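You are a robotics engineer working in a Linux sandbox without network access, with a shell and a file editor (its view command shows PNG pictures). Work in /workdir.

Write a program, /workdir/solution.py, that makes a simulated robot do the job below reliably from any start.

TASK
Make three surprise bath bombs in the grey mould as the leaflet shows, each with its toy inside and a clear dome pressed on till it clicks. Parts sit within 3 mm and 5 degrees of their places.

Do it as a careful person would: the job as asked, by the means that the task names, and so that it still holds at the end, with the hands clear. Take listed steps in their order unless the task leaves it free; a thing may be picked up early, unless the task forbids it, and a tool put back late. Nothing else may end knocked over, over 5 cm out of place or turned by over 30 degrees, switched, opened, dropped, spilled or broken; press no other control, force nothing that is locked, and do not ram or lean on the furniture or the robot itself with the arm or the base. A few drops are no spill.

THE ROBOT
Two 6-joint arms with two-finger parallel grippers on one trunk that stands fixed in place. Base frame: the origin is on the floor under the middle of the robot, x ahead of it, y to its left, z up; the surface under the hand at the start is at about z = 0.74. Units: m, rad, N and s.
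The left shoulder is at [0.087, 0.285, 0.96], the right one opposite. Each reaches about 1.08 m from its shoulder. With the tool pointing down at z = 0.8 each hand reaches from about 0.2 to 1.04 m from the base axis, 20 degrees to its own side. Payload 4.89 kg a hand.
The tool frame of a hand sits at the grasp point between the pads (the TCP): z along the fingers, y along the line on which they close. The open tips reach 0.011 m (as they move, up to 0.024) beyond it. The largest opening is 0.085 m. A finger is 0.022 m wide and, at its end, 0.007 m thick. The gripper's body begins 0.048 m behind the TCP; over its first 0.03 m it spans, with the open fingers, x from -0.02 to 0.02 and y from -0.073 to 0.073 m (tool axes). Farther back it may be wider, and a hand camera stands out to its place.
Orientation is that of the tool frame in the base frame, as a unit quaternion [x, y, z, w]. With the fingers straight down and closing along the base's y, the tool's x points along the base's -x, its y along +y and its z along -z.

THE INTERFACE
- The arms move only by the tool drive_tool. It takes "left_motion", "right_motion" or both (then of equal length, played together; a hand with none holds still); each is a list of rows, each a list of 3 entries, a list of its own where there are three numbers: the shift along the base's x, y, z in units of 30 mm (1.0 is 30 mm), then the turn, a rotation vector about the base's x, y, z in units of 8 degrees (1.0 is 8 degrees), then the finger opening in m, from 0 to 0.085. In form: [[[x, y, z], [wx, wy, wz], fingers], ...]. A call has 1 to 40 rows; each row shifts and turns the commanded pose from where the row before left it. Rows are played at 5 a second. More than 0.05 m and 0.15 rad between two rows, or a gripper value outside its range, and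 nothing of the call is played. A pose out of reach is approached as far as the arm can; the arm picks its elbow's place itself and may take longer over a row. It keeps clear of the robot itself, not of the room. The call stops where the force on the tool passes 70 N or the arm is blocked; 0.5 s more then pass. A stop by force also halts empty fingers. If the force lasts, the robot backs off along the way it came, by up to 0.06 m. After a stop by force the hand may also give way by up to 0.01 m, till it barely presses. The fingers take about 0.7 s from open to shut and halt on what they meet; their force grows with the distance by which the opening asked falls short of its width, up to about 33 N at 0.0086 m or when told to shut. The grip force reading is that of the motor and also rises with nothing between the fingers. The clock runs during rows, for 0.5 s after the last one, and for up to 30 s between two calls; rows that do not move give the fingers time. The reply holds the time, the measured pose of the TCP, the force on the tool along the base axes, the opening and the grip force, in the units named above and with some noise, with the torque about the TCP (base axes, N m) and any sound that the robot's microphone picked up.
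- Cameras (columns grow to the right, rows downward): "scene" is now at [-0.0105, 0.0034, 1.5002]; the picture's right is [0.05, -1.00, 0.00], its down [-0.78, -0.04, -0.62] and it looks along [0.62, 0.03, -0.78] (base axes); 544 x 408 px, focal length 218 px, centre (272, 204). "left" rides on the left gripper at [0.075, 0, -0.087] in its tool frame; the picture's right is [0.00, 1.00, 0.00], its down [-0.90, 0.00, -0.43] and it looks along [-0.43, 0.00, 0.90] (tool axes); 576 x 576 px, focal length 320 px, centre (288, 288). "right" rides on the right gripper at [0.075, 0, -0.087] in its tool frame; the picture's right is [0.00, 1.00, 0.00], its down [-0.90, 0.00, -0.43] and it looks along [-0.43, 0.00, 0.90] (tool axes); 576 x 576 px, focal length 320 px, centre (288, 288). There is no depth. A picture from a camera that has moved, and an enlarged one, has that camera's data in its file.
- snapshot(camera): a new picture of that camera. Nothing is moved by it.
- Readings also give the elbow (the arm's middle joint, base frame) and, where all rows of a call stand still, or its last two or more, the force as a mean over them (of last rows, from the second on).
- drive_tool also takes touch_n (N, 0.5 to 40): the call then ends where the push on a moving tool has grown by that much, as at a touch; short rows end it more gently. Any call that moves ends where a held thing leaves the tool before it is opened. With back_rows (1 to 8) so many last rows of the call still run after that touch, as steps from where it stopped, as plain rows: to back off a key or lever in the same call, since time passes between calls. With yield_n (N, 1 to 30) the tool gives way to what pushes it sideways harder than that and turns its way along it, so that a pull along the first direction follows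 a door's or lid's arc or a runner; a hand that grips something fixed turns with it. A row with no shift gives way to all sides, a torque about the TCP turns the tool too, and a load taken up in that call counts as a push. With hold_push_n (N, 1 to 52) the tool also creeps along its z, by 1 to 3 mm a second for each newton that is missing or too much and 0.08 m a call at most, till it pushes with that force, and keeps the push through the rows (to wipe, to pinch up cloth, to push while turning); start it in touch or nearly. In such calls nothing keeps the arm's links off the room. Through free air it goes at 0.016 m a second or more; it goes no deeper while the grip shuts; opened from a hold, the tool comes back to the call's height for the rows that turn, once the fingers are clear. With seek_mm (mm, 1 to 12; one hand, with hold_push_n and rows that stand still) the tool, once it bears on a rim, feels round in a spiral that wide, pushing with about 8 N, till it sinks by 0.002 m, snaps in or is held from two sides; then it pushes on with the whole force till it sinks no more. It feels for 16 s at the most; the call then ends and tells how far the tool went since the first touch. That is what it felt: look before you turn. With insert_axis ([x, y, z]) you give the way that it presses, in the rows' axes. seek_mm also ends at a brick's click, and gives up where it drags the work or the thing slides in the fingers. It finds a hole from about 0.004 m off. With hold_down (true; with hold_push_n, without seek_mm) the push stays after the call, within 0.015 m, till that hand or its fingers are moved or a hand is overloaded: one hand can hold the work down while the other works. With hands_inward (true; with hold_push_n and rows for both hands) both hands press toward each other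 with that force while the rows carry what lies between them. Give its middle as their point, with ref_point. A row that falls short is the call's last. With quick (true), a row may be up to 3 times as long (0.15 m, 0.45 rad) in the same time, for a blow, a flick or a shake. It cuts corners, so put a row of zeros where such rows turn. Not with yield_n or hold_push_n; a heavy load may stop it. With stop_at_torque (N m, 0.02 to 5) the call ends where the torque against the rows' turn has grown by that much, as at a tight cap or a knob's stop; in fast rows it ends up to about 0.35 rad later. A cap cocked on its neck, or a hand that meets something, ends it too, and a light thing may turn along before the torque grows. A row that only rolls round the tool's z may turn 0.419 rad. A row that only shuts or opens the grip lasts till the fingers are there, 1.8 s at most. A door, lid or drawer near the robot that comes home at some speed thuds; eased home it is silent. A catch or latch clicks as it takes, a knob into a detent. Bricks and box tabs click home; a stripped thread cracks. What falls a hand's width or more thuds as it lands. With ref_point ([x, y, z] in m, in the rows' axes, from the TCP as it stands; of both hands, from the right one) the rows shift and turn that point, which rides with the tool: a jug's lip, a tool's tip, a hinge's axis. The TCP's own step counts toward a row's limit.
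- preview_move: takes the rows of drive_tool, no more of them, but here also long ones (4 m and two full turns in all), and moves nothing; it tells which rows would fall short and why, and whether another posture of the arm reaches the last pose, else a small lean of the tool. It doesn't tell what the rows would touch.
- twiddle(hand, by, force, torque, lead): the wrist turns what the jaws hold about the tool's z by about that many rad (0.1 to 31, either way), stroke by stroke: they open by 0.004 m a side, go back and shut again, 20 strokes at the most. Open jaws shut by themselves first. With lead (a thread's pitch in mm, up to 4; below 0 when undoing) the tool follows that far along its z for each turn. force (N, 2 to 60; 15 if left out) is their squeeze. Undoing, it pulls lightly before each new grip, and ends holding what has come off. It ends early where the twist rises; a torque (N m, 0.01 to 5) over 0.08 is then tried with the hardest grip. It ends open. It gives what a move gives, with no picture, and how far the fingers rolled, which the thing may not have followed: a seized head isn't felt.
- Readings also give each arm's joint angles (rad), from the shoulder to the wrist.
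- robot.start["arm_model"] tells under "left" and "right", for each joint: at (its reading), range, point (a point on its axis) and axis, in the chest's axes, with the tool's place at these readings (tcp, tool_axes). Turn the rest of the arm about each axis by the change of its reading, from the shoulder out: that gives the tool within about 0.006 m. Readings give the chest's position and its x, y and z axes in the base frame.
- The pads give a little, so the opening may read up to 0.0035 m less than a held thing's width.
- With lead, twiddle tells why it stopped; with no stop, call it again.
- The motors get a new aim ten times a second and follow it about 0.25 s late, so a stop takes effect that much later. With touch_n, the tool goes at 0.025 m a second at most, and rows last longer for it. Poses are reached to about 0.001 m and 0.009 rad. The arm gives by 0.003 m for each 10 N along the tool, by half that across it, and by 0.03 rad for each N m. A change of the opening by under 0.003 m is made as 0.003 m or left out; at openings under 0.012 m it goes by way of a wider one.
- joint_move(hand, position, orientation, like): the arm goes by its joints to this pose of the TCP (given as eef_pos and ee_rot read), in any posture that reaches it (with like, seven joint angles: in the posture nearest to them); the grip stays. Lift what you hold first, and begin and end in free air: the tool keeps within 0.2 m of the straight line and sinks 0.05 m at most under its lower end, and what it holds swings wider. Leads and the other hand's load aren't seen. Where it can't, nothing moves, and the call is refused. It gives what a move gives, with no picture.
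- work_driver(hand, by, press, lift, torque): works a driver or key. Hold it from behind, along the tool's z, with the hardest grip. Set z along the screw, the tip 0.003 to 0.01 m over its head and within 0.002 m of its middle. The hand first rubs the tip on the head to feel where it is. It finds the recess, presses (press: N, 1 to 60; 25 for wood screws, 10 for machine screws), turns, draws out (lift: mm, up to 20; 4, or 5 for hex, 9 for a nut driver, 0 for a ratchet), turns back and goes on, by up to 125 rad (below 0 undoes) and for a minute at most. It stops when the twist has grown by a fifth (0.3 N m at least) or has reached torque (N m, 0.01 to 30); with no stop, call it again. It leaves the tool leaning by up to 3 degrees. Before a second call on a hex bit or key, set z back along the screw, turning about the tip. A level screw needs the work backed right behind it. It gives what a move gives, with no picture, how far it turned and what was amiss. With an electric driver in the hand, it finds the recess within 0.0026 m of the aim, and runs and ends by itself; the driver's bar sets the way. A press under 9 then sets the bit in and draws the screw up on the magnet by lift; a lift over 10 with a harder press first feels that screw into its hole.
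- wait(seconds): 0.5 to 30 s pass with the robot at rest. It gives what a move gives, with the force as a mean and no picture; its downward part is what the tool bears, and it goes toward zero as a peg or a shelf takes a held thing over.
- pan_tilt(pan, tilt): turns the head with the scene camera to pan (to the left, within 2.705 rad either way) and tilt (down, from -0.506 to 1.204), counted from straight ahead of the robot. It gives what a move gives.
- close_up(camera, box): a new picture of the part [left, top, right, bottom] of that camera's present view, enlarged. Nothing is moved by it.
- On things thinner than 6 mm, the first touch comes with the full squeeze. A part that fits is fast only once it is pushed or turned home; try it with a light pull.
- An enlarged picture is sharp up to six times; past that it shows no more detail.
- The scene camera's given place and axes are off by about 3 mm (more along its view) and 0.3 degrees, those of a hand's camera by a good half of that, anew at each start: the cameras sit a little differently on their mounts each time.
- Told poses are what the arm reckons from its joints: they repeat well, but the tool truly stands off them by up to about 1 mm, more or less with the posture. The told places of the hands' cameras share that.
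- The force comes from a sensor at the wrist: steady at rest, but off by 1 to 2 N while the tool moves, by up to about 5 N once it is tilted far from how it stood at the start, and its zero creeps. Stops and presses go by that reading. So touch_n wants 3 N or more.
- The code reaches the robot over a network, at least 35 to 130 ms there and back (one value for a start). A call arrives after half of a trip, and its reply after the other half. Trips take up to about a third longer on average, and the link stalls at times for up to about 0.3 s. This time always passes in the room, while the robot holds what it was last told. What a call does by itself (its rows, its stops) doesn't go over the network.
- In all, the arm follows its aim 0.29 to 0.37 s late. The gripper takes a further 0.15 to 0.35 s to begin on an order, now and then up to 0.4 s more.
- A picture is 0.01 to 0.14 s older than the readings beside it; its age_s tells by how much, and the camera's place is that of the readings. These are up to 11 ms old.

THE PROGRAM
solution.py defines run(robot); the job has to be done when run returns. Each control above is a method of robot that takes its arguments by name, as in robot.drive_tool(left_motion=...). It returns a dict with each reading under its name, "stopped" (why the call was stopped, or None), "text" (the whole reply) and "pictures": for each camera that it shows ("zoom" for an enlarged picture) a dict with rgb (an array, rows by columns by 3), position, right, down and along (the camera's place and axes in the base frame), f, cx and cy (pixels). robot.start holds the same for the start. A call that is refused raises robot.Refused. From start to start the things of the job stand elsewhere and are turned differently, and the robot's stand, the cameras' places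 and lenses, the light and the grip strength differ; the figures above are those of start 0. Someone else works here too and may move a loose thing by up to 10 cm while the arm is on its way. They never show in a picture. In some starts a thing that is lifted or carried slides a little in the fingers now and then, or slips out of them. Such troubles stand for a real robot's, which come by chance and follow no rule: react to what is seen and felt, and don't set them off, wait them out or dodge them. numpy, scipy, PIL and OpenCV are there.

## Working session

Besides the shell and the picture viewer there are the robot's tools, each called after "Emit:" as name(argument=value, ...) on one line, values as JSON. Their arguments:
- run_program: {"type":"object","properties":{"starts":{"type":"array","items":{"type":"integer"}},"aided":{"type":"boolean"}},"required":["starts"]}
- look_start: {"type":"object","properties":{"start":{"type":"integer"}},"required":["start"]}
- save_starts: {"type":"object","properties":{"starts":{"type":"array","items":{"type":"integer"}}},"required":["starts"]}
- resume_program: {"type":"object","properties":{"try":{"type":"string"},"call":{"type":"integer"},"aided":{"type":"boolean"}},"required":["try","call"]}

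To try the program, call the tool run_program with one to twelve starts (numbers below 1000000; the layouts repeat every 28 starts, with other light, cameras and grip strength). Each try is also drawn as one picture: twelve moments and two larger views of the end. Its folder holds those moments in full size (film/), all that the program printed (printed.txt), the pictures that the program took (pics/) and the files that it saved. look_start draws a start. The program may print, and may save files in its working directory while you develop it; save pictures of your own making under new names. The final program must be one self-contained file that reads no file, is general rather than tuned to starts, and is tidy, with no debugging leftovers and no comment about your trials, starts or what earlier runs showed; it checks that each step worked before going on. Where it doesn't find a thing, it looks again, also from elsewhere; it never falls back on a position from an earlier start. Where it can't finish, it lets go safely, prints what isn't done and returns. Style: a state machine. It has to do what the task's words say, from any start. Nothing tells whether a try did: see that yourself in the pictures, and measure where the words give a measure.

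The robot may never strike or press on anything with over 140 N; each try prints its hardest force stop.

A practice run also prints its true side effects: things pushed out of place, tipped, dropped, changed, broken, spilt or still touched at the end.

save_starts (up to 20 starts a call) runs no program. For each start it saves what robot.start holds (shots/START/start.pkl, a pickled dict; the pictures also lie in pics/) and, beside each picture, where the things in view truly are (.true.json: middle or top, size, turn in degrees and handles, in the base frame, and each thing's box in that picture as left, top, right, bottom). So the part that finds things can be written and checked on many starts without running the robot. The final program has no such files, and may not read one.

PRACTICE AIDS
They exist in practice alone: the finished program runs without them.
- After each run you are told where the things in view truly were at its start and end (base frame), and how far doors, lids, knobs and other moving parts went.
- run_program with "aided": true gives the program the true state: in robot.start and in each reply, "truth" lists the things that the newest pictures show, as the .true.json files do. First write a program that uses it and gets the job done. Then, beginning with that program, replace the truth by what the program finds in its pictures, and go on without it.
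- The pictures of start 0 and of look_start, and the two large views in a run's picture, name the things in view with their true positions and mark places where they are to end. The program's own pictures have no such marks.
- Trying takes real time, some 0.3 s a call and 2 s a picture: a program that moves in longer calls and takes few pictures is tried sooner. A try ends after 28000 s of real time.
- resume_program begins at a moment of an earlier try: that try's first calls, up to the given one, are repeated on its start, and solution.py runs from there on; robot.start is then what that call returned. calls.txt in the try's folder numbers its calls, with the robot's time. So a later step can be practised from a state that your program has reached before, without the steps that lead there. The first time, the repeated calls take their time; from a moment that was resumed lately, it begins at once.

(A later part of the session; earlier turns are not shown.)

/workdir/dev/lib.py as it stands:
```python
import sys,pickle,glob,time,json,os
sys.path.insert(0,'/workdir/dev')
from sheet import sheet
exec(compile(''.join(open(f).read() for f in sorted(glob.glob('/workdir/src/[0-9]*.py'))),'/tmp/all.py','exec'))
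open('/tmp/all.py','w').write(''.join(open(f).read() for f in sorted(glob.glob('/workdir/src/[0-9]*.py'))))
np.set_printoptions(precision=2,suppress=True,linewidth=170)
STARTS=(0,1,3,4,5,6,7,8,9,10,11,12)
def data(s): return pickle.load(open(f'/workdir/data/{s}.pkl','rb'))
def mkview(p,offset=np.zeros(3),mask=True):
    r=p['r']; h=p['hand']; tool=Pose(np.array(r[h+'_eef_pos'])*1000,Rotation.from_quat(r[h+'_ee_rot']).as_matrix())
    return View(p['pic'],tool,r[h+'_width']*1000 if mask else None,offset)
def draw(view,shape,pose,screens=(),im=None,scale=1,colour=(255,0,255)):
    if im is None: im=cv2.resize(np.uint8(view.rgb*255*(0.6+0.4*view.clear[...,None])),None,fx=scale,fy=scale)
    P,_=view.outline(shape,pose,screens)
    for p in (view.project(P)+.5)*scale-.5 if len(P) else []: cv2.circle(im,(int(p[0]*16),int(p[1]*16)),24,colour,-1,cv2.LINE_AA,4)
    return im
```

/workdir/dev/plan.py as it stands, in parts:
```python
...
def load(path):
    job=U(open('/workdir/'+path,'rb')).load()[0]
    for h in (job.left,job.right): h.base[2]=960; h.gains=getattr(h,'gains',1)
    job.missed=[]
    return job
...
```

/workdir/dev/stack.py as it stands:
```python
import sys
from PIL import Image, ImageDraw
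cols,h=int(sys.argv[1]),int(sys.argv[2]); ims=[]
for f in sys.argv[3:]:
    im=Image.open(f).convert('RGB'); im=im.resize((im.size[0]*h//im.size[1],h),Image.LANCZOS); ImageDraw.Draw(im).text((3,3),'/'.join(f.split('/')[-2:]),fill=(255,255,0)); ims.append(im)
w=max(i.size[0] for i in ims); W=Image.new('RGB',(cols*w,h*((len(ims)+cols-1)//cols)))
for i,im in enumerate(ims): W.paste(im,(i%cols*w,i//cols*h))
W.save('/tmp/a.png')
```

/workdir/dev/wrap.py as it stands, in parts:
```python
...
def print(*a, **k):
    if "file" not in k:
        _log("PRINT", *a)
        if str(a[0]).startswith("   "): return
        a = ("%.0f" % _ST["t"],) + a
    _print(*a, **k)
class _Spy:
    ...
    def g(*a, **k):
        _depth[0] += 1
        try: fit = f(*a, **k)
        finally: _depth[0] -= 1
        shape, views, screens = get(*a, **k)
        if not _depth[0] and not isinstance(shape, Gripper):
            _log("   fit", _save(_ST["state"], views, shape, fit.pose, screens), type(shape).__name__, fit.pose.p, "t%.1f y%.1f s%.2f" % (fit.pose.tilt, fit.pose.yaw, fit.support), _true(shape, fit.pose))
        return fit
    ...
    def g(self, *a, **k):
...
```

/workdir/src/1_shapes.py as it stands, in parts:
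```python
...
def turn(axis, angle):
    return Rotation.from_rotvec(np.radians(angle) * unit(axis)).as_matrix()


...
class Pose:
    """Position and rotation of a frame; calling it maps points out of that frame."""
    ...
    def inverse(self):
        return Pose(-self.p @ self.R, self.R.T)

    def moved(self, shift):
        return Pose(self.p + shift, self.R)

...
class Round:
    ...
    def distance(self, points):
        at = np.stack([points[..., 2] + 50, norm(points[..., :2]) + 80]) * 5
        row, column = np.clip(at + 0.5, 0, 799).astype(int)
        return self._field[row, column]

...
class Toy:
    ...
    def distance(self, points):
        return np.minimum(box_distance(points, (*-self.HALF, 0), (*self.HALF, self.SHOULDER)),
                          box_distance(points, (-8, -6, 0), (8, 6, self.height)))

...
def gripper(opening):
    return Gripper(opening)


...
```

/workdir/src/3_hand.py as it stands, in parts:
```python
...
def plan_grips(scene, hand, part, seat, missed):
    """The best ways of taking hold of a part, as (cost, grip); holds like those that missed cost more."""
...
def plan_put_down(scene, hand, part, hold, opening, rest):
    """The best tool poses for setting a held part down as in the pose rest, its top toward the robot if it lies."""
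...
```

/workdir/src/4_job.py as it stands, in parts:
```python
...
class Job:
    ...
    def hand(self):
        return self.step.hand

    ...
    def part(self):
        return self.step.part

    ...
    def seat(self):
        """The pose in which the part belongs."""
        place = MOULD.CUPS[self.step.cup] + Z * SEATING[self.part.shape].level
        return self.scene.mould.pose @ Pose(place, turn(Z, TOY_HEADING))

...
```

```bash
cd /workdir; cut -c1-150 runs/041_start84/log.txt | sed -n 8,45p;  python3 dev/stack.py 3 440 runs/041_start84/f00[7-9]* runs/041_start84/f01[0-1]*
```

```text
 645 #309 PUT_DOWN purple upper shell w 46.5
 651 #312    drive [ 674.9 -207.3  778.4] F [1.1, -0.4, -1.0] w 46.5  
 654 #313    drive [ 674.3 -207.5  773.6] F [1.3, 0.1, 1.4] w 46.5  
 658 #315 LOCATE purple upper shell w 59.5
 667 #320    fit f003 Round [ 677.1 -211.1  747.4] t0.2 y0.1 s0.99 err [-0.9 -0.   0.4] true t0 y120.0
 667 #320 APPROACH purple upper shell w 85.1
 672 #324    fit f004 Round [ 676.8 -211.   747.5] t0.0 y0.1 s1.00 err [-1.2  0.   0.5] true t0 y120.0
 672 #324 GRASP purple upper shell w 85.1
 672 #324    tool [ 676.8 -211.   771.2] lean 0 roll 7 open 62 width 48 room 0.0 
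 685 #329 AIM purple upper shell w 47.9
 688 #331    fit f005 Mould [650.3  -4.8 740. ] t0.0 y-86.1 s0.93 err [-0.7  1.2 -0.3] true t0 y-86.0
 688 #332    fit f006 Round [688.2 -98.7 813.2] t0.4 y3.3 s1.00 err [-0.9  0.4  0.2] true t1 y123.0
 688 #332    fit f007 Round [688.1 -98.7 813.3] t0.2 y3.5 s1.00 err [-0.9  0.3  0.3] true t1 y123.0
 688 #332    fit f008 Toy [659.3 -81.5 759.5] t0.0 y-116.6 s0.32 err [ 1.3  0.5 -0. ] true t0 y-126.0
 688 #332 PRINT purple upper shell: the frog is not in its place
 688 #332 RECOVER purple upper shell w 47.9
 688 #332 PUT_DOWN purple upper shell w 47.9
 696 #335    drive [ 637.3 -209.5  776.4] F [0.7, 0.1, -0.6] w 47.9  
 699 #336    drive [ 637.1 -209.5  769.9] F [0.9, -0.3, 0.1] w 47.9 stopped in row 12 (left hand): the force on the tool changed by as much as was ask
 710 #339 LOCATE frog w 85.1
 719 #343    fit f009 Toy [657.3 -82.  759.4] t0.6 y-126.5 s0.97 err [-0.8 -0.  -0.1] true t0 y-126.0
 719 #343    off [-4.6  2.2 -0.1] -10.4 0.6 cam [ 1.1 -0.  -2.4] [('lower', 761, 0), ('tiny ', 770, 0)]
 719 #343 ADJUST frog w 85.1
 735 #347    drive [657.1 -82.  800.5] F [-0.5, 0.2, 0.0] w 32.5  
 742 #351    drive [662.3 -83.7 801.4] F [-0.2, 0.3, 3.2] w 13.6  
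 746 #353 CHECK frog w 25.5
 751 #356    fit f010 Mould [650.3  -5.6 740. ] t0.0 y-86.2 s0.98 err [-0.7  0.4 -0.3] true t0 y-86.0
 751 #357    fit f011 Toy [661.5 -83.9 759.5] t0.2 y-116.3 s0.99 err [-0.5  0.1  0. ] true t0 y-116.0
 751 #357    off [-0.1  1.1  0. ] -0.1 0.2 cam [ 1.1 -0.  -2.4] [('lower', 761, 0), ('tiny ', 770, 0)]
 757 #358 LOCATE purple upper shell w 59.8
 770 #363    fit f012 Round [ 637.8 -210.   747.5] t0.3 y-0.3 s1.00 err [-0.2  0.   0.5] true t0 y120.0
 770 #363 APPROACH purple upper shell w 85.1
 773 #367    fit f013 Round [ 637.5 -210.   747.5] t0.0 y-0.3 s1.00 err [-0.5 -0.   0.5] true t0 y120.0
 773 #367 GRASP purple upper shell w 85.1
 773 #367    tool [ 637.5 -210.   771.2] lean 0 roll -7 open 62 width 48 room 0.0 
 786 #372 AIM purple upper shell w 46.5
 790 #374    fit f014 Mould [650.5  -4.6 740. ] t0.0 y-86.0 s0.92 err [-0.5  1.4 -0.3] true t0 y-86.0
 790 #375    fit f015 Round [688.5 -98.2 810.9] t1.0 y18.6 s1.00 err [-0.3  0.8 -0.1] true t1 y139.0
```

View /tmp/a.png

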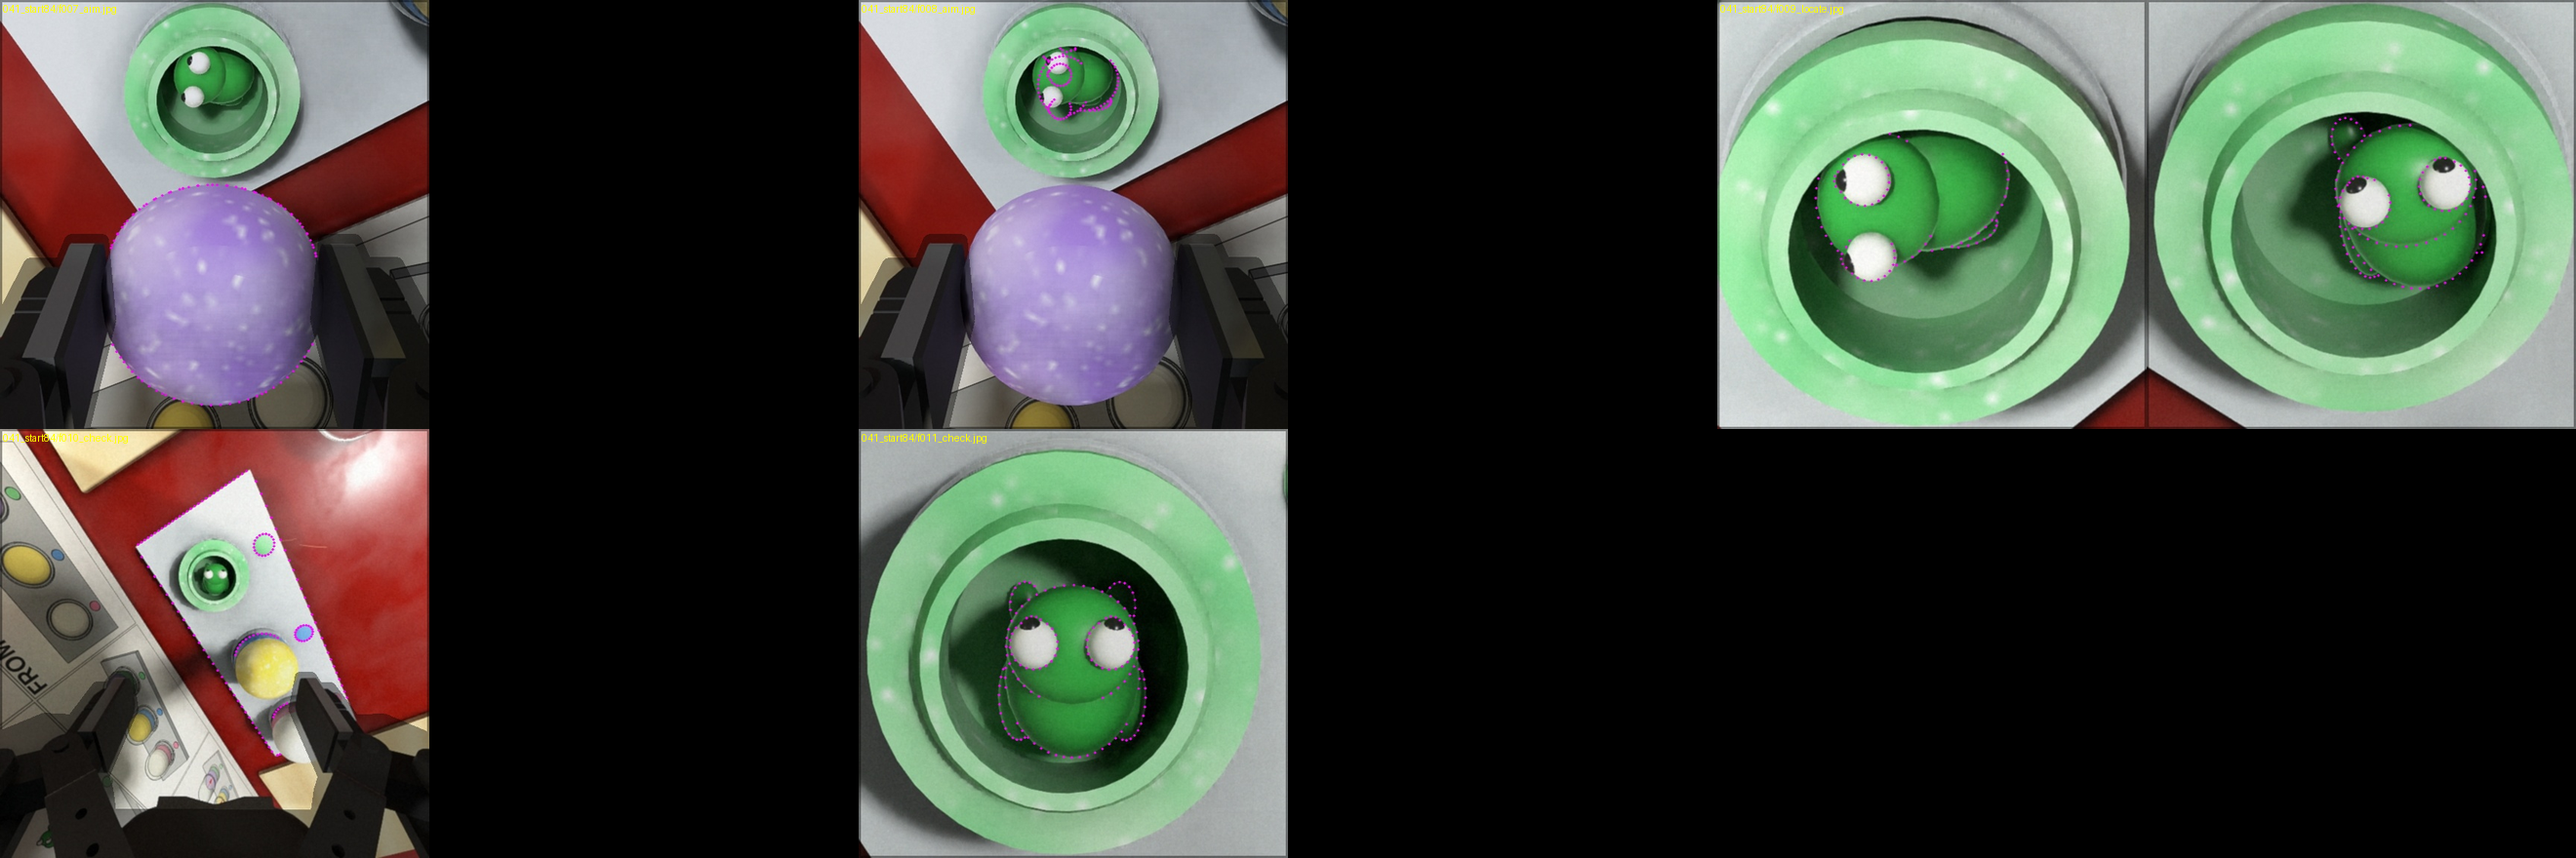

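```bash
cd /workdir; cd dev; python3 -c "
from plan import *
job=load('runs/037_start84/state_293.pkl'); s=job.steps[8]; s.part.pose=Pose((536.7,478.3,764.1),turn(X,180)); job.step=s; g=next(plan_grips(job.scene,s.hand,s.part,job.seat(),[]))[1]
s.hand.pose=s.part.pose@g.hold.pose.inverse()
frog=job.steps[5].part
for c,t in islice(plan_put_down(job.scene,s.hand,s.part,g.hold,g.opening,g.put_down),6):
    print(round(c,1),t.p,t.axis,[round(frog.distance(t.moved(-k*t.axis)(gripper(60).cloud)).min(),1) for k in (0,20,40,55)])
"; ls ../runs/041_start84/film; python3 stack.py 3 400 ../runs/041_start84/film/0[1-3]*
```

```text
10.1 [542.09 231.39 772.95] [ 0.81  0.47 -0.34] [np.float64(249.0), np.float64(252.4), np.float64(256.2), np.float64(259.0)]
10.4 [542.09 201.39 772.95] [ 0.81  0.47 -0.34] [np.float64(225.8), np.float64(229.6), np.float64(233.4), np.float64(236.4)]
10.7 [542.09 171.39 772.95] [ 0.81  0.47 -0.34] [np.float64(202.9), np.float64(206.7), np.float64(211.0), np.float64(215.3)]
11.2 [539.78  90.   765.45] [ 0.94  0.   -0.34] [np.float64(155.7), np.float64(168.9), np.float64(183.2), np.float64(194.3)]
11.2 [519.78  90.   765.45] [ 0.94  0.   -0.34] [np.float64(169.7), np.float64(183.9), np.float64(198.6), np.float64(210.1)]
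11.5 [539.78  60.   765.45] [ 0.94  0.   -0.34] [np.float64(134.9), np.float64(149.3), np.float64(164.6), np.float64(176.7)]
00_602s.png
01_636s.png
02_636s.png
03_672s.png
04_710s.png
05_710s.png
06_749s.png
07_749s.png
08_790s.png
09_809s.png
10_809s.png
11_809s.png
```

```bash
cd /workdir; wc -l src/*; cat src/3_hand.py
```

```text
  379 src/1_shapes.py
  385 src/2_vision.py
  424 src/3_hand.py
  468 src/4_job.py
 1656 total


# ---------------------------------------------------------------- hands

APPROACH, MOST_LEAN = 55.0, 62.0


class Trouble(Exception):
    """A move or a check did not go as it should."""


def pointing_down(yaw):
    """The tool's rotation with the fingers down; at yaw 0 the camera is on the robot's side."""
    return turn(Z, yaw) @ np.diag([-1.0, 1.0, -1.0])


class Hand:
    """One arm with its gripper and camera."""

    CAMERA = np.array([75.0, 0.0, -87.0])
    OPEN, WRIST, REACH = 85, 242, 820

    def __init__(self, robot, name, side):
        self.robot, self.name, self.side = robot, name, side
        model = robot.start["arm_model"][name]
        self.base = np.add(model["point"][0], robot.start["chest position"]) * 1000
        self.elbow_out = abs(np.subtract(model["tcp"], model["point"][0]) @ model["axis"][1]) * 1000
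        self.camera_offset = np.zeros(3)
        self.asked, self.held, self.clicked = self.OPEN, None, False
        self.read(robot.start)
        self.lens = View(robot.start["pictures"][name], self.pose, self.width)
        self.gains = white_balance(self.lens)

    def read(self, reply):
        self.pose = Pose(np.array(reply[self.name + "_eef_pos"]) * 1000,
                         Rotation.from_quat(reply[self.name + "_ee_rot"]).as_matrix())
        self.width = reply[self.name + "_width"] * 1000
        sounds = [line for line in reply["text"].splitlines() if line.startswith("heard")]
        self.clicked |= any("snap" in line or "click" in line for line in sounds)

    def wrist(self, pose):
        """The arm's bearing and the roll of its last joint at a tool pose."""
        out = (pose.p - self.WRIST * pose.axis - self.base)[:2]
        bearing = np.degrees(np.arctan2(out[1], out[0]) + self.side * np.arcsin(min(1, self.elbow_out / norm(out))))
        ahead = np.cross(pose.axis, turn(Z, bearing) @ Y)
        return bearing, np.degrees(np.arctan2(np.cross(ahead, pose.R[:, 0]) @ pose.axis, -ahead @ pose.R[:, 0]))

    def wrist_joints(self, pose):
        """Where the wrist's last two bends lie at a tool pose."""
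        ahead = unit(np.cross(pose.axis, turn(Z, self.wrist(pose)[0]) @ Y))
        return pose.p - self.WRIST * pose.axis - np.outer((0, 100), ahead)

    def spare_reach(self, pose):
        """By how much the upper arm and forearm could still stretch at a tool pose."""
        span = norm(self.wrist_joints(pose)[1] - self.base)
        return self.REACH - np.sqrt(max(0, span ** 2 - self.elbow_out ** 2))

    def way(self, start, goal, step=35.0):
        """Poses on the straight way to a goal, rolling the way round that the wrist allows."""
        ends = []
        for pose in (start, goal):
            lean, about = swing(-Z, pose.axis), sum(self.wrist(pose))
            yaw = Pose(R=lean.T @ pose.R @ pointing_down(0)).yaw
            ends.append(np.r_[pose.p, turn_vector(lean), about + wrap(yaw - about)])
        change = ends[1] - ends[0]
        count = int(max(norm(change[:3]) / step, (norm(change[3:6]) + abs(change[6])) / 7.5)) + 1
        return [Pose(v[:3], turn(v[3:6], norm(v[3:6])) @ pointing_down(v[6]))
                for v in np.linspace(*ends, count + 1)[1:]]

    def rows(self, poses):
        return [[list((b.p - a.p) / 30), list(turn_vector(b.R @ a.R.T) / 8), self.asked / 1000]
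                for a, b in zip([self.pose] + poses, poses)]

    def can_reach(self, pose):
        """Whether the arm can get to a pose, and from there back along the fingers and up."""
        back = pose.moved(-(APPROACH + 10) * pose.axis)
        rows = self.rows(self.way(self.pose, back)[::3] + [pose, back, back.moved(Z * 60)])
        try:
            return "fall short" not in self.robot.preview_move(**{self.name + "_motion": rows})["text"]
        except self.robot.Refused:
            return False

    def drive(self, poses, **options):
        """Plays the poses and returns the last reply; a lost load is a trouble."""
        poses = poses + poses[-1:]
        while poses:
            batch, poses = poses[:40], poses[40:]
            reply = self.robot.drive_tool(**{self.name + "_motion": self.rows(batch)}, **options)
            self.read(reply)
            if self.held and self.width < self.asked + 1:
                self.held = None
                raise Trouble("it slipped out")
            if reply["stopped"]:
                break
        return reply

    def follow(self, poses):
        """Goes through free air."""
        stopped = self.drive(poses)["stopped"]
        if not stopped and norm(self.pose.p - poses[-1].p) > 3:
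            stopped = self.drive(self.way(self.pose, poses[-1]))["stopped"]
        if stopped or norm(self.pose.p - poses[-1].p) > 6:
            raise Trouble("the hand was held up")

    def go(self, goal, step=35.0):
        self.follow(self.way(self.pose, goal, step))

    def shift(self, by, step=10.0):
        self.go(self.pose.moved(by), step)

    def feel(self, goal, force, step):
        """Goes toward a goal till it touches; returns the reply."""
        return self.drive(self.way(self.pose, goal, step), touch_n=force)

    def fingers(self, opening):
        if opening != self.asked:
            self.asked = opening
            self.drive([self.pose] * 3)

    def cloud(self):
        """Points on the hand and on what it holds, in the tool frame."""
        points = gripper(round(self.width)).cloud
        return np.concatenate([points, self.held.pose(self.held.shape.cloud)]) if self.held else points

    def viewpoint(self, point, yaw, slant, height):
        """The tool pose whose camera is so high over a point and sees it at that slant."""
        R = pointing_down(yaw)
        return Pose(point + height * (Z + R[:, 0] * np.tan(np.radians(slant))) - R @ self.CAMERA, R)

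    def snapshot(self):
        picture = self.robot.snapshot(camera=self.name)["pictures"][self.name]
        return View(picture, self.pose, self.width, self.camera_offset, self.gains)

    def close_up(self, *balls):
        """An enlarged view that holds the given (centre, radius) balls."""
        points = np.concatenate([centre + radius * np.r_[np.eye(3), -np.eye(3)] for centre, radius in balls])
        pixels = self.lens.project(self.lens.tool(self.pose.local(points)))
        half = np.clip(np.ptp(pixels, axis=0).max() / 2, 24, self.lens.size.min() / 2)
        middle = np.clip((pixels.min(0) + pixels.max(0)) / 2, half, self.lens.size - half)
        box = [float(v) for v in np.clip(np.r_[middle - half, middle + half], 0, np.tile(self.lens.size, 2))]
        picture = self.robot.close_up(camera=self.name, box=box)["pictures"]["zoom"]
        return View(picture, self.pose, self.width, self.camera_offset, self.gains)


class Hold(namedtuple("Hold", "shape pose width")):
    """A shape between the pads: its pose in the tool frame and its width there."""

    @property
    def squeeze(self):
        """The opening that grips it firmly."""
        return {LOWER: 44, UPPER: 44, DOME: 51}.get(self.shape, 6)


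# ---------------------------------------------------------------- the table

class Scene:
    """What is known of the table: where things are, and how much room there is between them."""

    DEPTH = 275     # from the leaflet's foot to the table's front edge
    CLUTTER = [((10, -900, 0), (900, -520, 80)),        # tray, from the middle of the leaflet's foot
               ((4, 350, 0), (900, 900, 25)),           # scale
               ((150, -900, 0), (900, 900, 150))]       # the row at the back

    def __init__(self, boards, mould, leaflet_foot):
        self.boards, self.mould, self.back = boards, mould, leaflet_foot
        self.parts, self.seated = [], {}

    def others(self, *left_out):
        return [part for part in self.parts if part.pose and part not in left_out]

    def place_mould(self, pose):
        self.mould.pose = pose
        for part, in_mould in self.seated.items():
            part.pose = pose @ in_mould

    def ground(self, points):
        """The distance from the table, the boards and the mould."""
        table = box_distance(points, (self.back - self.DEPTH, -2000, 0), (2000, 2000, TABLE))
        return np.min([table] + [thing.distance(points) for thing in self.boards + [self.mould]], 0)

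    def height(self, x, y):
        """The level of the table, board or mould at a place."""
        return max(TABLE, TABLE + 20 - self.ground(np.array([x, y, TABLE + 20])) // 0.5 * 0.5)

    def behind(self, points):
        """The distance from the leaning leaflet and the things that stand beside it."""
        points = points - (self.back, np.mean([board.pose.p[1] for board in self.boards]), TABLE)
        leaflet = np.maximum(points @ (-0.81, 0, 0.58), np.abs(points[..., 1]) - 222)
        jug = np.maximum(box_distance(points, (77, -440, 0), (77, -386, 900)) - 61, points[..., 2] - 147)
        return np.min([leaflet, jug] + [box_distance(points, *box) for box in self.CLUTTER], 0)

    def crowding(self, points, *left_out):
        """A cost that grows as the points come near anything; from 20 on they would strike it."""
        low = points[points[:, 2] < TABLE + 90]
        gap = self.behind(points).min()
        cost = max(0, 8 - gap) * 0.8 + max(0, -gap) * 2
        if len(low):
            gap = self.ground(low).min()
            cost += max(0, 2 - gap) + max(0, 0.7 - gap) * 30
            for part in self.others(*left_out):
                near = low[norm(low - part.centre) < 55]
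                gap = part.distance(near).min() if len(near) else np.inf
                cost += max(0, 9 - gap) * 0.5 + max(0, 2.5 - gap) * 4
        return cost

    def rest(self, shape, pose, sight):
        """Moves a measured pose along the line of sight till the shape lies on what is under it."""
        gap = self.ground(pose(shape.cloud)).min()
        lies_flat = pose.tilt < 3 or isinstance(shape, Toy)
        return pose.moved(sight * gap / -sight[2]) if lies_flat and abs(gap) < 3.5 else pose

    def refresh(self, views, left_out=(), barred=(), strict=True):
        """Finds anew the loose parts that are not where they were, or were not found yet."""
        chart = Chart(views, TABLE + 18)
        loose = [part for part in self.parts if part not in self.seated and part not in left_out]
        scores = {}
        for part in loose:
            if part.colour in scores:
                continue
            if part.shape is DOME:
                scores[None] = Chart(views, TABLE + 7).rims(27.4)
            else:
                scores[part.colour] = chart.blobs(part.colour, *((7, 16) if part.colour in TOYS else (20, 30)))
        seen = chart.mean_in_ring(chart.seen, 0, 30)
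        for part in loose:
            if part.pose:
                around = norm(chart.CELLS - part.centre[:2]) < 14
                if around.any() and seen[around].min() > 0.97 and scores[part.colour][around].max() < self.least(part):
                    part.pose = None
        for part in loose:
            if not part.pose:
                free = (chart.CELLS[..., 0] < self.back + 30) & (chart.CELLS[..., 0] > self.back - 290)
                for other in self.others():
                    if other.colour == part.colour or (strict and other.colour in LOOK_ALIKES.get(part.colour, ())):
                        free &= norm(chart.CELLS - other.centre[:2]) > other.shape.radius + 0.6 * part.shape.radius
                if strict and part.colour in ("white", "frog", None):
                    free &= self.mould.distance(np.insert(chart.CELLS, 2, TABLE, -1)) > 8
                for place in barred:
                    free &= norm(chart.CELLS - place[:2]) > 20
                for _, (x, y) in chart.peaks(scores[part.colour] * free, self.least(part), 30, 1):
                    part.pose = Pose((x, y, self.height(x, y)))

    @staticmethod
    def least(part):
        """The score from which a part counts as seen."""
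        return 0.68 if part.shape is DOME else 0.55 if part.colour == "white" else 0.4


# ---------------------------------------------------------------- grips

Grip = namedtuple("Grip", "hold opening put_down")

# For each shape: the heights and half the breadth of the wall that the pads take, the heights of the
# fingertips and the leans for setting it in, and the tilt from which it still falls upright.
Walls = namedtuple("Walls", "band breadth tips leans rights")
WALLS = {LOWER: Walls((15, 24), 7, (13,), (0, 15, 30), 70), UPPER: Walls((0, 9), 7, (2.5,), (0, 12), 50),
         DOME: Walls((10, 28), 7, (12,), (0, 15, 30), 30),
         **{shape: Walls((0, 13), 3, (8, 9.5), (0,), 28) for shape in TOYS.values()}}
WIDTHS = {LOWER: 47.7, UPPER: 48, DOME: 55}


def cheapest(options, further_cost):
    """Yields (cost, option) pairs from the best on, working out the dear further cost only where it matters."""
    queue = sorted((cost, i, False) for i, (cost, _) in enumerate(options))
    while queue:
        cost, i, complete = heappop(queue)
        if complete:
            yield cost, options[i][1]
        else:
            heappush(queue, (cost + further_cost(options[i][1]), i, True))


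def hold_with_tips_at(shape, R, tips, width):
    """The hold in which the tool has rotation R and its fingertips at a point, in the shape's frame."""
    return Hold(shape, Pose(tips - R[:, 2] * tip_reach(width), R).inverse(), width)


def lean_cost(tool):
    return (angle_between(tool.axis, -Z) / 25) ** 2


def posture_cost(hand, tool):
    """Grows as the tool leans, the wrist rolls, and the arm stretches or, behind a leaning tool, folds."""
    roll, spare, lean = abs(hand.wrist(tool)[1]), hand.spare_reach(tool), lean_cost(tool)
    return lean * max(1, (spare - 400) / 40) + roll / 120 + max(0, roll - 150) * 2 + max(0, 35 - spare) * 2


def room_cost(scene, hand, tool, hold, opening, *left_out):
    """The cost of crowding for a hand that comes in open and then shuts, or the reverse."""
    wide, shut = gripper(opening).cloud, gripper(round(hold.width)).cloud
    points = [shut, wide] + [wide[wide[:, 2] > -45] - Z * back for back in (15, 30, 45)]
    joints = hand.wrist_joints(tool)
    gap = min(scene.ground(joints).min() - 40, scene.behind(joints).min()) - 65
    return scene.crowding(tool(np.concatenate(points)), *left_out) + max(0, -gap)


def closings(shape):
    """For each way of closing on a shape: the tool's yaw in its frame, its width, and a cost for being less sure."""
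    if shape in WIDTHS:
        return [(spin, WIDTHS[shape], 0) for spin in range(0, 360, 15)]
    return [(spin + half_turn, width, cost) for half_turn in (0, 180)
            for spin, width, cost in ((0, 16.2, 0), (36.4, 18.8, 8), (90, 23.0, 1.5), (143.6, 18.8, 8))]


def head_holds(shape):
    """Holds across a toy's head, which stands out of the shell that it sits in."""
    return [hold_with_tips_at(shape, pointing_down(spin), Z * 16.5, 14.0) for spin in (0, 180)]


def seating_grips(shape):
    """Grips from above with which a part can go straight into its seat, with their costs."""
    walls = WALLS[shape]
    leans = {side * lean for lean in walls.leans for side in (1, -1)}
    for (spin, width, risk), height, lean, (margin, cost) in product(
            closings(shape), walls.tips, leans, ((14, 0), (8, 1.5))):
        tips = Z * (height + 11 * abs(np.sin(np.radians(lean))))
        hold = hold_with_tips_at(shape, pointing_down(spin) @ turn(Y, lean), tips, width)
        yield risk + cost + abs(lean) / 3 + height - walls.tips[0], Grip(hold, round(width) + margin, None)
    if shape not in WIDTHS:
        yield from ((12, Grip(hold, 26, None)) for hold in head_holds(shape))


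def rests(part, along):
    """Which way of the part may be up when it is set down, and at what cost.

    It is let go upright or about to fall upright, else on its side, else as it lies now.
    """
    rights = WALLS[part.shape].rights
    tilts = [(share * rights, 4 * share ** 2) for share in (0, 0.5, -0.5, 1, -1)]
    if part.pose.tilt > 100 and rights < 45:
        tilts += [(90, 14), (-90, 14)]
    ups = [(turn(np.cross(Z, along), tilt) @ Z, cost) for tilt, cost in tilts]
    return ups + [(part.pose.R[2], 30)] * (part.pose.tilt > 45)


def turning_grips(scene, part):
    """Slanted grips for setting a part down again, better placed than it is now, with their costs."""
    shape, walls, is_toy = part.shape, WALLS[part.shape], part.colour in TOYS
    wall = np.array(list(product(np.linspace(-walls.breadth, walls.breadth, 8), np.linspace(*walls.band, 8))))
    shifts = np.array(list(product(range(-8, 9, 2), (0,), range(-6, 11))))
    for (spin, width, risk), slant in product(closings(shape), range(-165, 181, 15)):
        R, along = pointing_down(spin) @ turn(Y, slant), turn(Z, spin) @ X
        if angle_between(part.pose.R @ R[:, 2], -Z) > MOST_LEAN or abs(part.pose.R[2] @ R[:, 1]) > 0.6:
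            continue
        tips = Z * np.mean(walls.band) + shifts @ R.T
        fingers = product((-11, 11), np.outer((1, -1), (width / 2, width / 2 + 13)).ravel(), (0, -6, -12, -18))
        corners = tips[:, None] + np.array(list(fingers)) @ R.T
        on_pad = (wall @ [along, Z] - tips[:, None]) @ R
        share = np.mean((np.abs(on_pad[..., 0]) < 10) & (on_pad[..., 2] < -0.5), 1) - norm(shifts) / 500
        share *= scene.ground(part.pose(corners)).min(1) > 2
        for up, cost in rests(part, along):
            floor, level = (shape.cloud @ up).min(), swing(up, Z)
            shares = share * ((corners @ up).min(1) > floor + (0 if is_toy else 2))
            if shares.max() > 0.2 and angle_between(R[:, 2], -up) < (MOST_LEAN + 1 if is_toy else 81):
                hold = hold_with_tips_at(shape, R, tips[shares.argmax()], width)
                rest = Pose(-(level @ shape.centre) * (1, 1, 0) - floor * Z, level)
                tool, points = rest @ hold.pose.inverse(), gripper(round(width)).cloud
                needs_edge = tool(points[points[:, 2] < -50])[:, 2].min() < 10
                cost += 8 + (24 if is_toy else 8) * (1 - shares.max()) + risk + lean_cost(tool) + 6 * needs_edge
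                if not (is_toy and needs_edge):
                    yield cost, Grip(hold, round(width) + 12, rest)


def plucking_grips(part):
    """Grips from above on a part however it lies, only to set it down where there is more room."""
    points = part.pose(part.shape.cloud)
    rest = Pose(part.pose.p - (*part.centre[:2], points[:, 2].min()), part.pose.R)
    for yaw, lean, height in product(range(0, 360, 15), range(-30, 31, 15), (-4, -1, 2)):
        R = pointing_down(yaw) @ turn(Y, lean)
        span = (points - part.centre) @ R[:, 1]
        tips = part.centre + R[:, 1] * (span.max() + span.min()) / 2 + Z * height
        width = np.ptp(span)
        hold = hold_with_tips_at(part.shape, part.pose.R.T @ R, part.pose.local(tips), width)
        yield 35 + height + 10 * width / part.shape.radius, Grip(hold, round(width) + 9, rest)


def plan_grips(scene, hand, part, seat, missed):
    """The best ways of taking hold of a part, as (cost, grip); holds like those that missed cost more."""
    def ranked(grips):
        options = []
        for cost, grip in grips:
            tool = part.pose @ grip.hold.pose.inverse()
            cost += posture_cost(hand, tool) + 3 * max(0, angle_between(tool.axis, -Z) - MOST_LEAN)
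            options.append((cost + 5 * sum(np.trace(hold.pose.R.T @ grip.hold.pose.R) > 2.9 for hold in missed), grip))
        return cheapest(options, lambda grip: room_cost(
            scene, hand, part.pose @ grip.hold.pose.inverse(), grip.hold, grip.opening, part))

    grips = [(cost + (part.colour in TOYS) * posture_cost(hand, seat @ grip.hold.pose.inverse()), grip)
             for cost, grip in seating_grips(part.shape)]
    if next(ranked(grips))[0] > 8:
        grips += [*turning_grips(scene, part), *plucking_grips(part)]
    return islice(ranked(grips), 30)


def free_spots(scene, part, near):
    """Level places with room round them where a part may be set down, with their costs."""
    ring = np.concatenate([circle(r, count=16)[0] for r in (15, 30)])
    for x, y in product(scene.back - np.arange(60, 221, 20), np.arange(-480, 481, 30)):
        spot = np.array([x, y, scene.height(x, y)])
        gaps = scene.ground(spot + ring + Z * 3)
        room = min([60] + [norm(spot[:2] - other.centre[:2]) - other.shape.radius for other in scene.others(part)])
        if np.ptp(gaps) < 1 and spot[2] < TABLE + 9 and room > part.shape.radius + 16:
            yield norm(spot - near) / 120 + (60 - room) / 15 + 3 * (x < scene.back - 200), spot


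def plan_put_down(scene, hand, part, hold, opening, rest):
    """The best tool poses for setting a held part down as in the pose rest, its top toward the robot if it lies."""
    points = gripper(round(hold.width)).cloud
    options, tips = [], points[points[:, 2] > 0]
    for (cost, spot), yaw in product(free_spots(scene, part, hand.pose.p), range(0, 360, 30)):
        lying = Pose(spot, turn(Z, yaw)) @ rest
        tool = lying @ hold.pose.inverse()
        tool = tool.moved(Z * max(0, spot[2] + 1.5 - tool(tips)[:, 2].min()))
        options.append((cost + 6 * lying.axis[0] * (rest.tilt > 80) + posture_cost(hand, tool), tool))
    return islice(cheapest(options, lambda tool: room_cost(scene, hand, tool, hold, opening, part)), 60)


def plan_seating(scene, hand, part, seat, below):
    """The turn about its axis, the opening and the tool pose for letting the held part go in its seat."""
    hold, options = hand.held, []
    for spin, (margin, cost) in product(range(0, 360, 15) if part.shape in WIDTHS else (0,), ((12, 0), (7, 1.5))):
        tool = seat @ Pose(R=turn(Z, spin)) @ hold.pose.inverse()
        options.append((cost + posture_cost(hand, tool), (spin, round(hold.width) + margin, tool)))
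    return next(cheapest(options, lambda o: room_cost(scene, hand, o[2], hold, o[1], part, *below)))[1]
```

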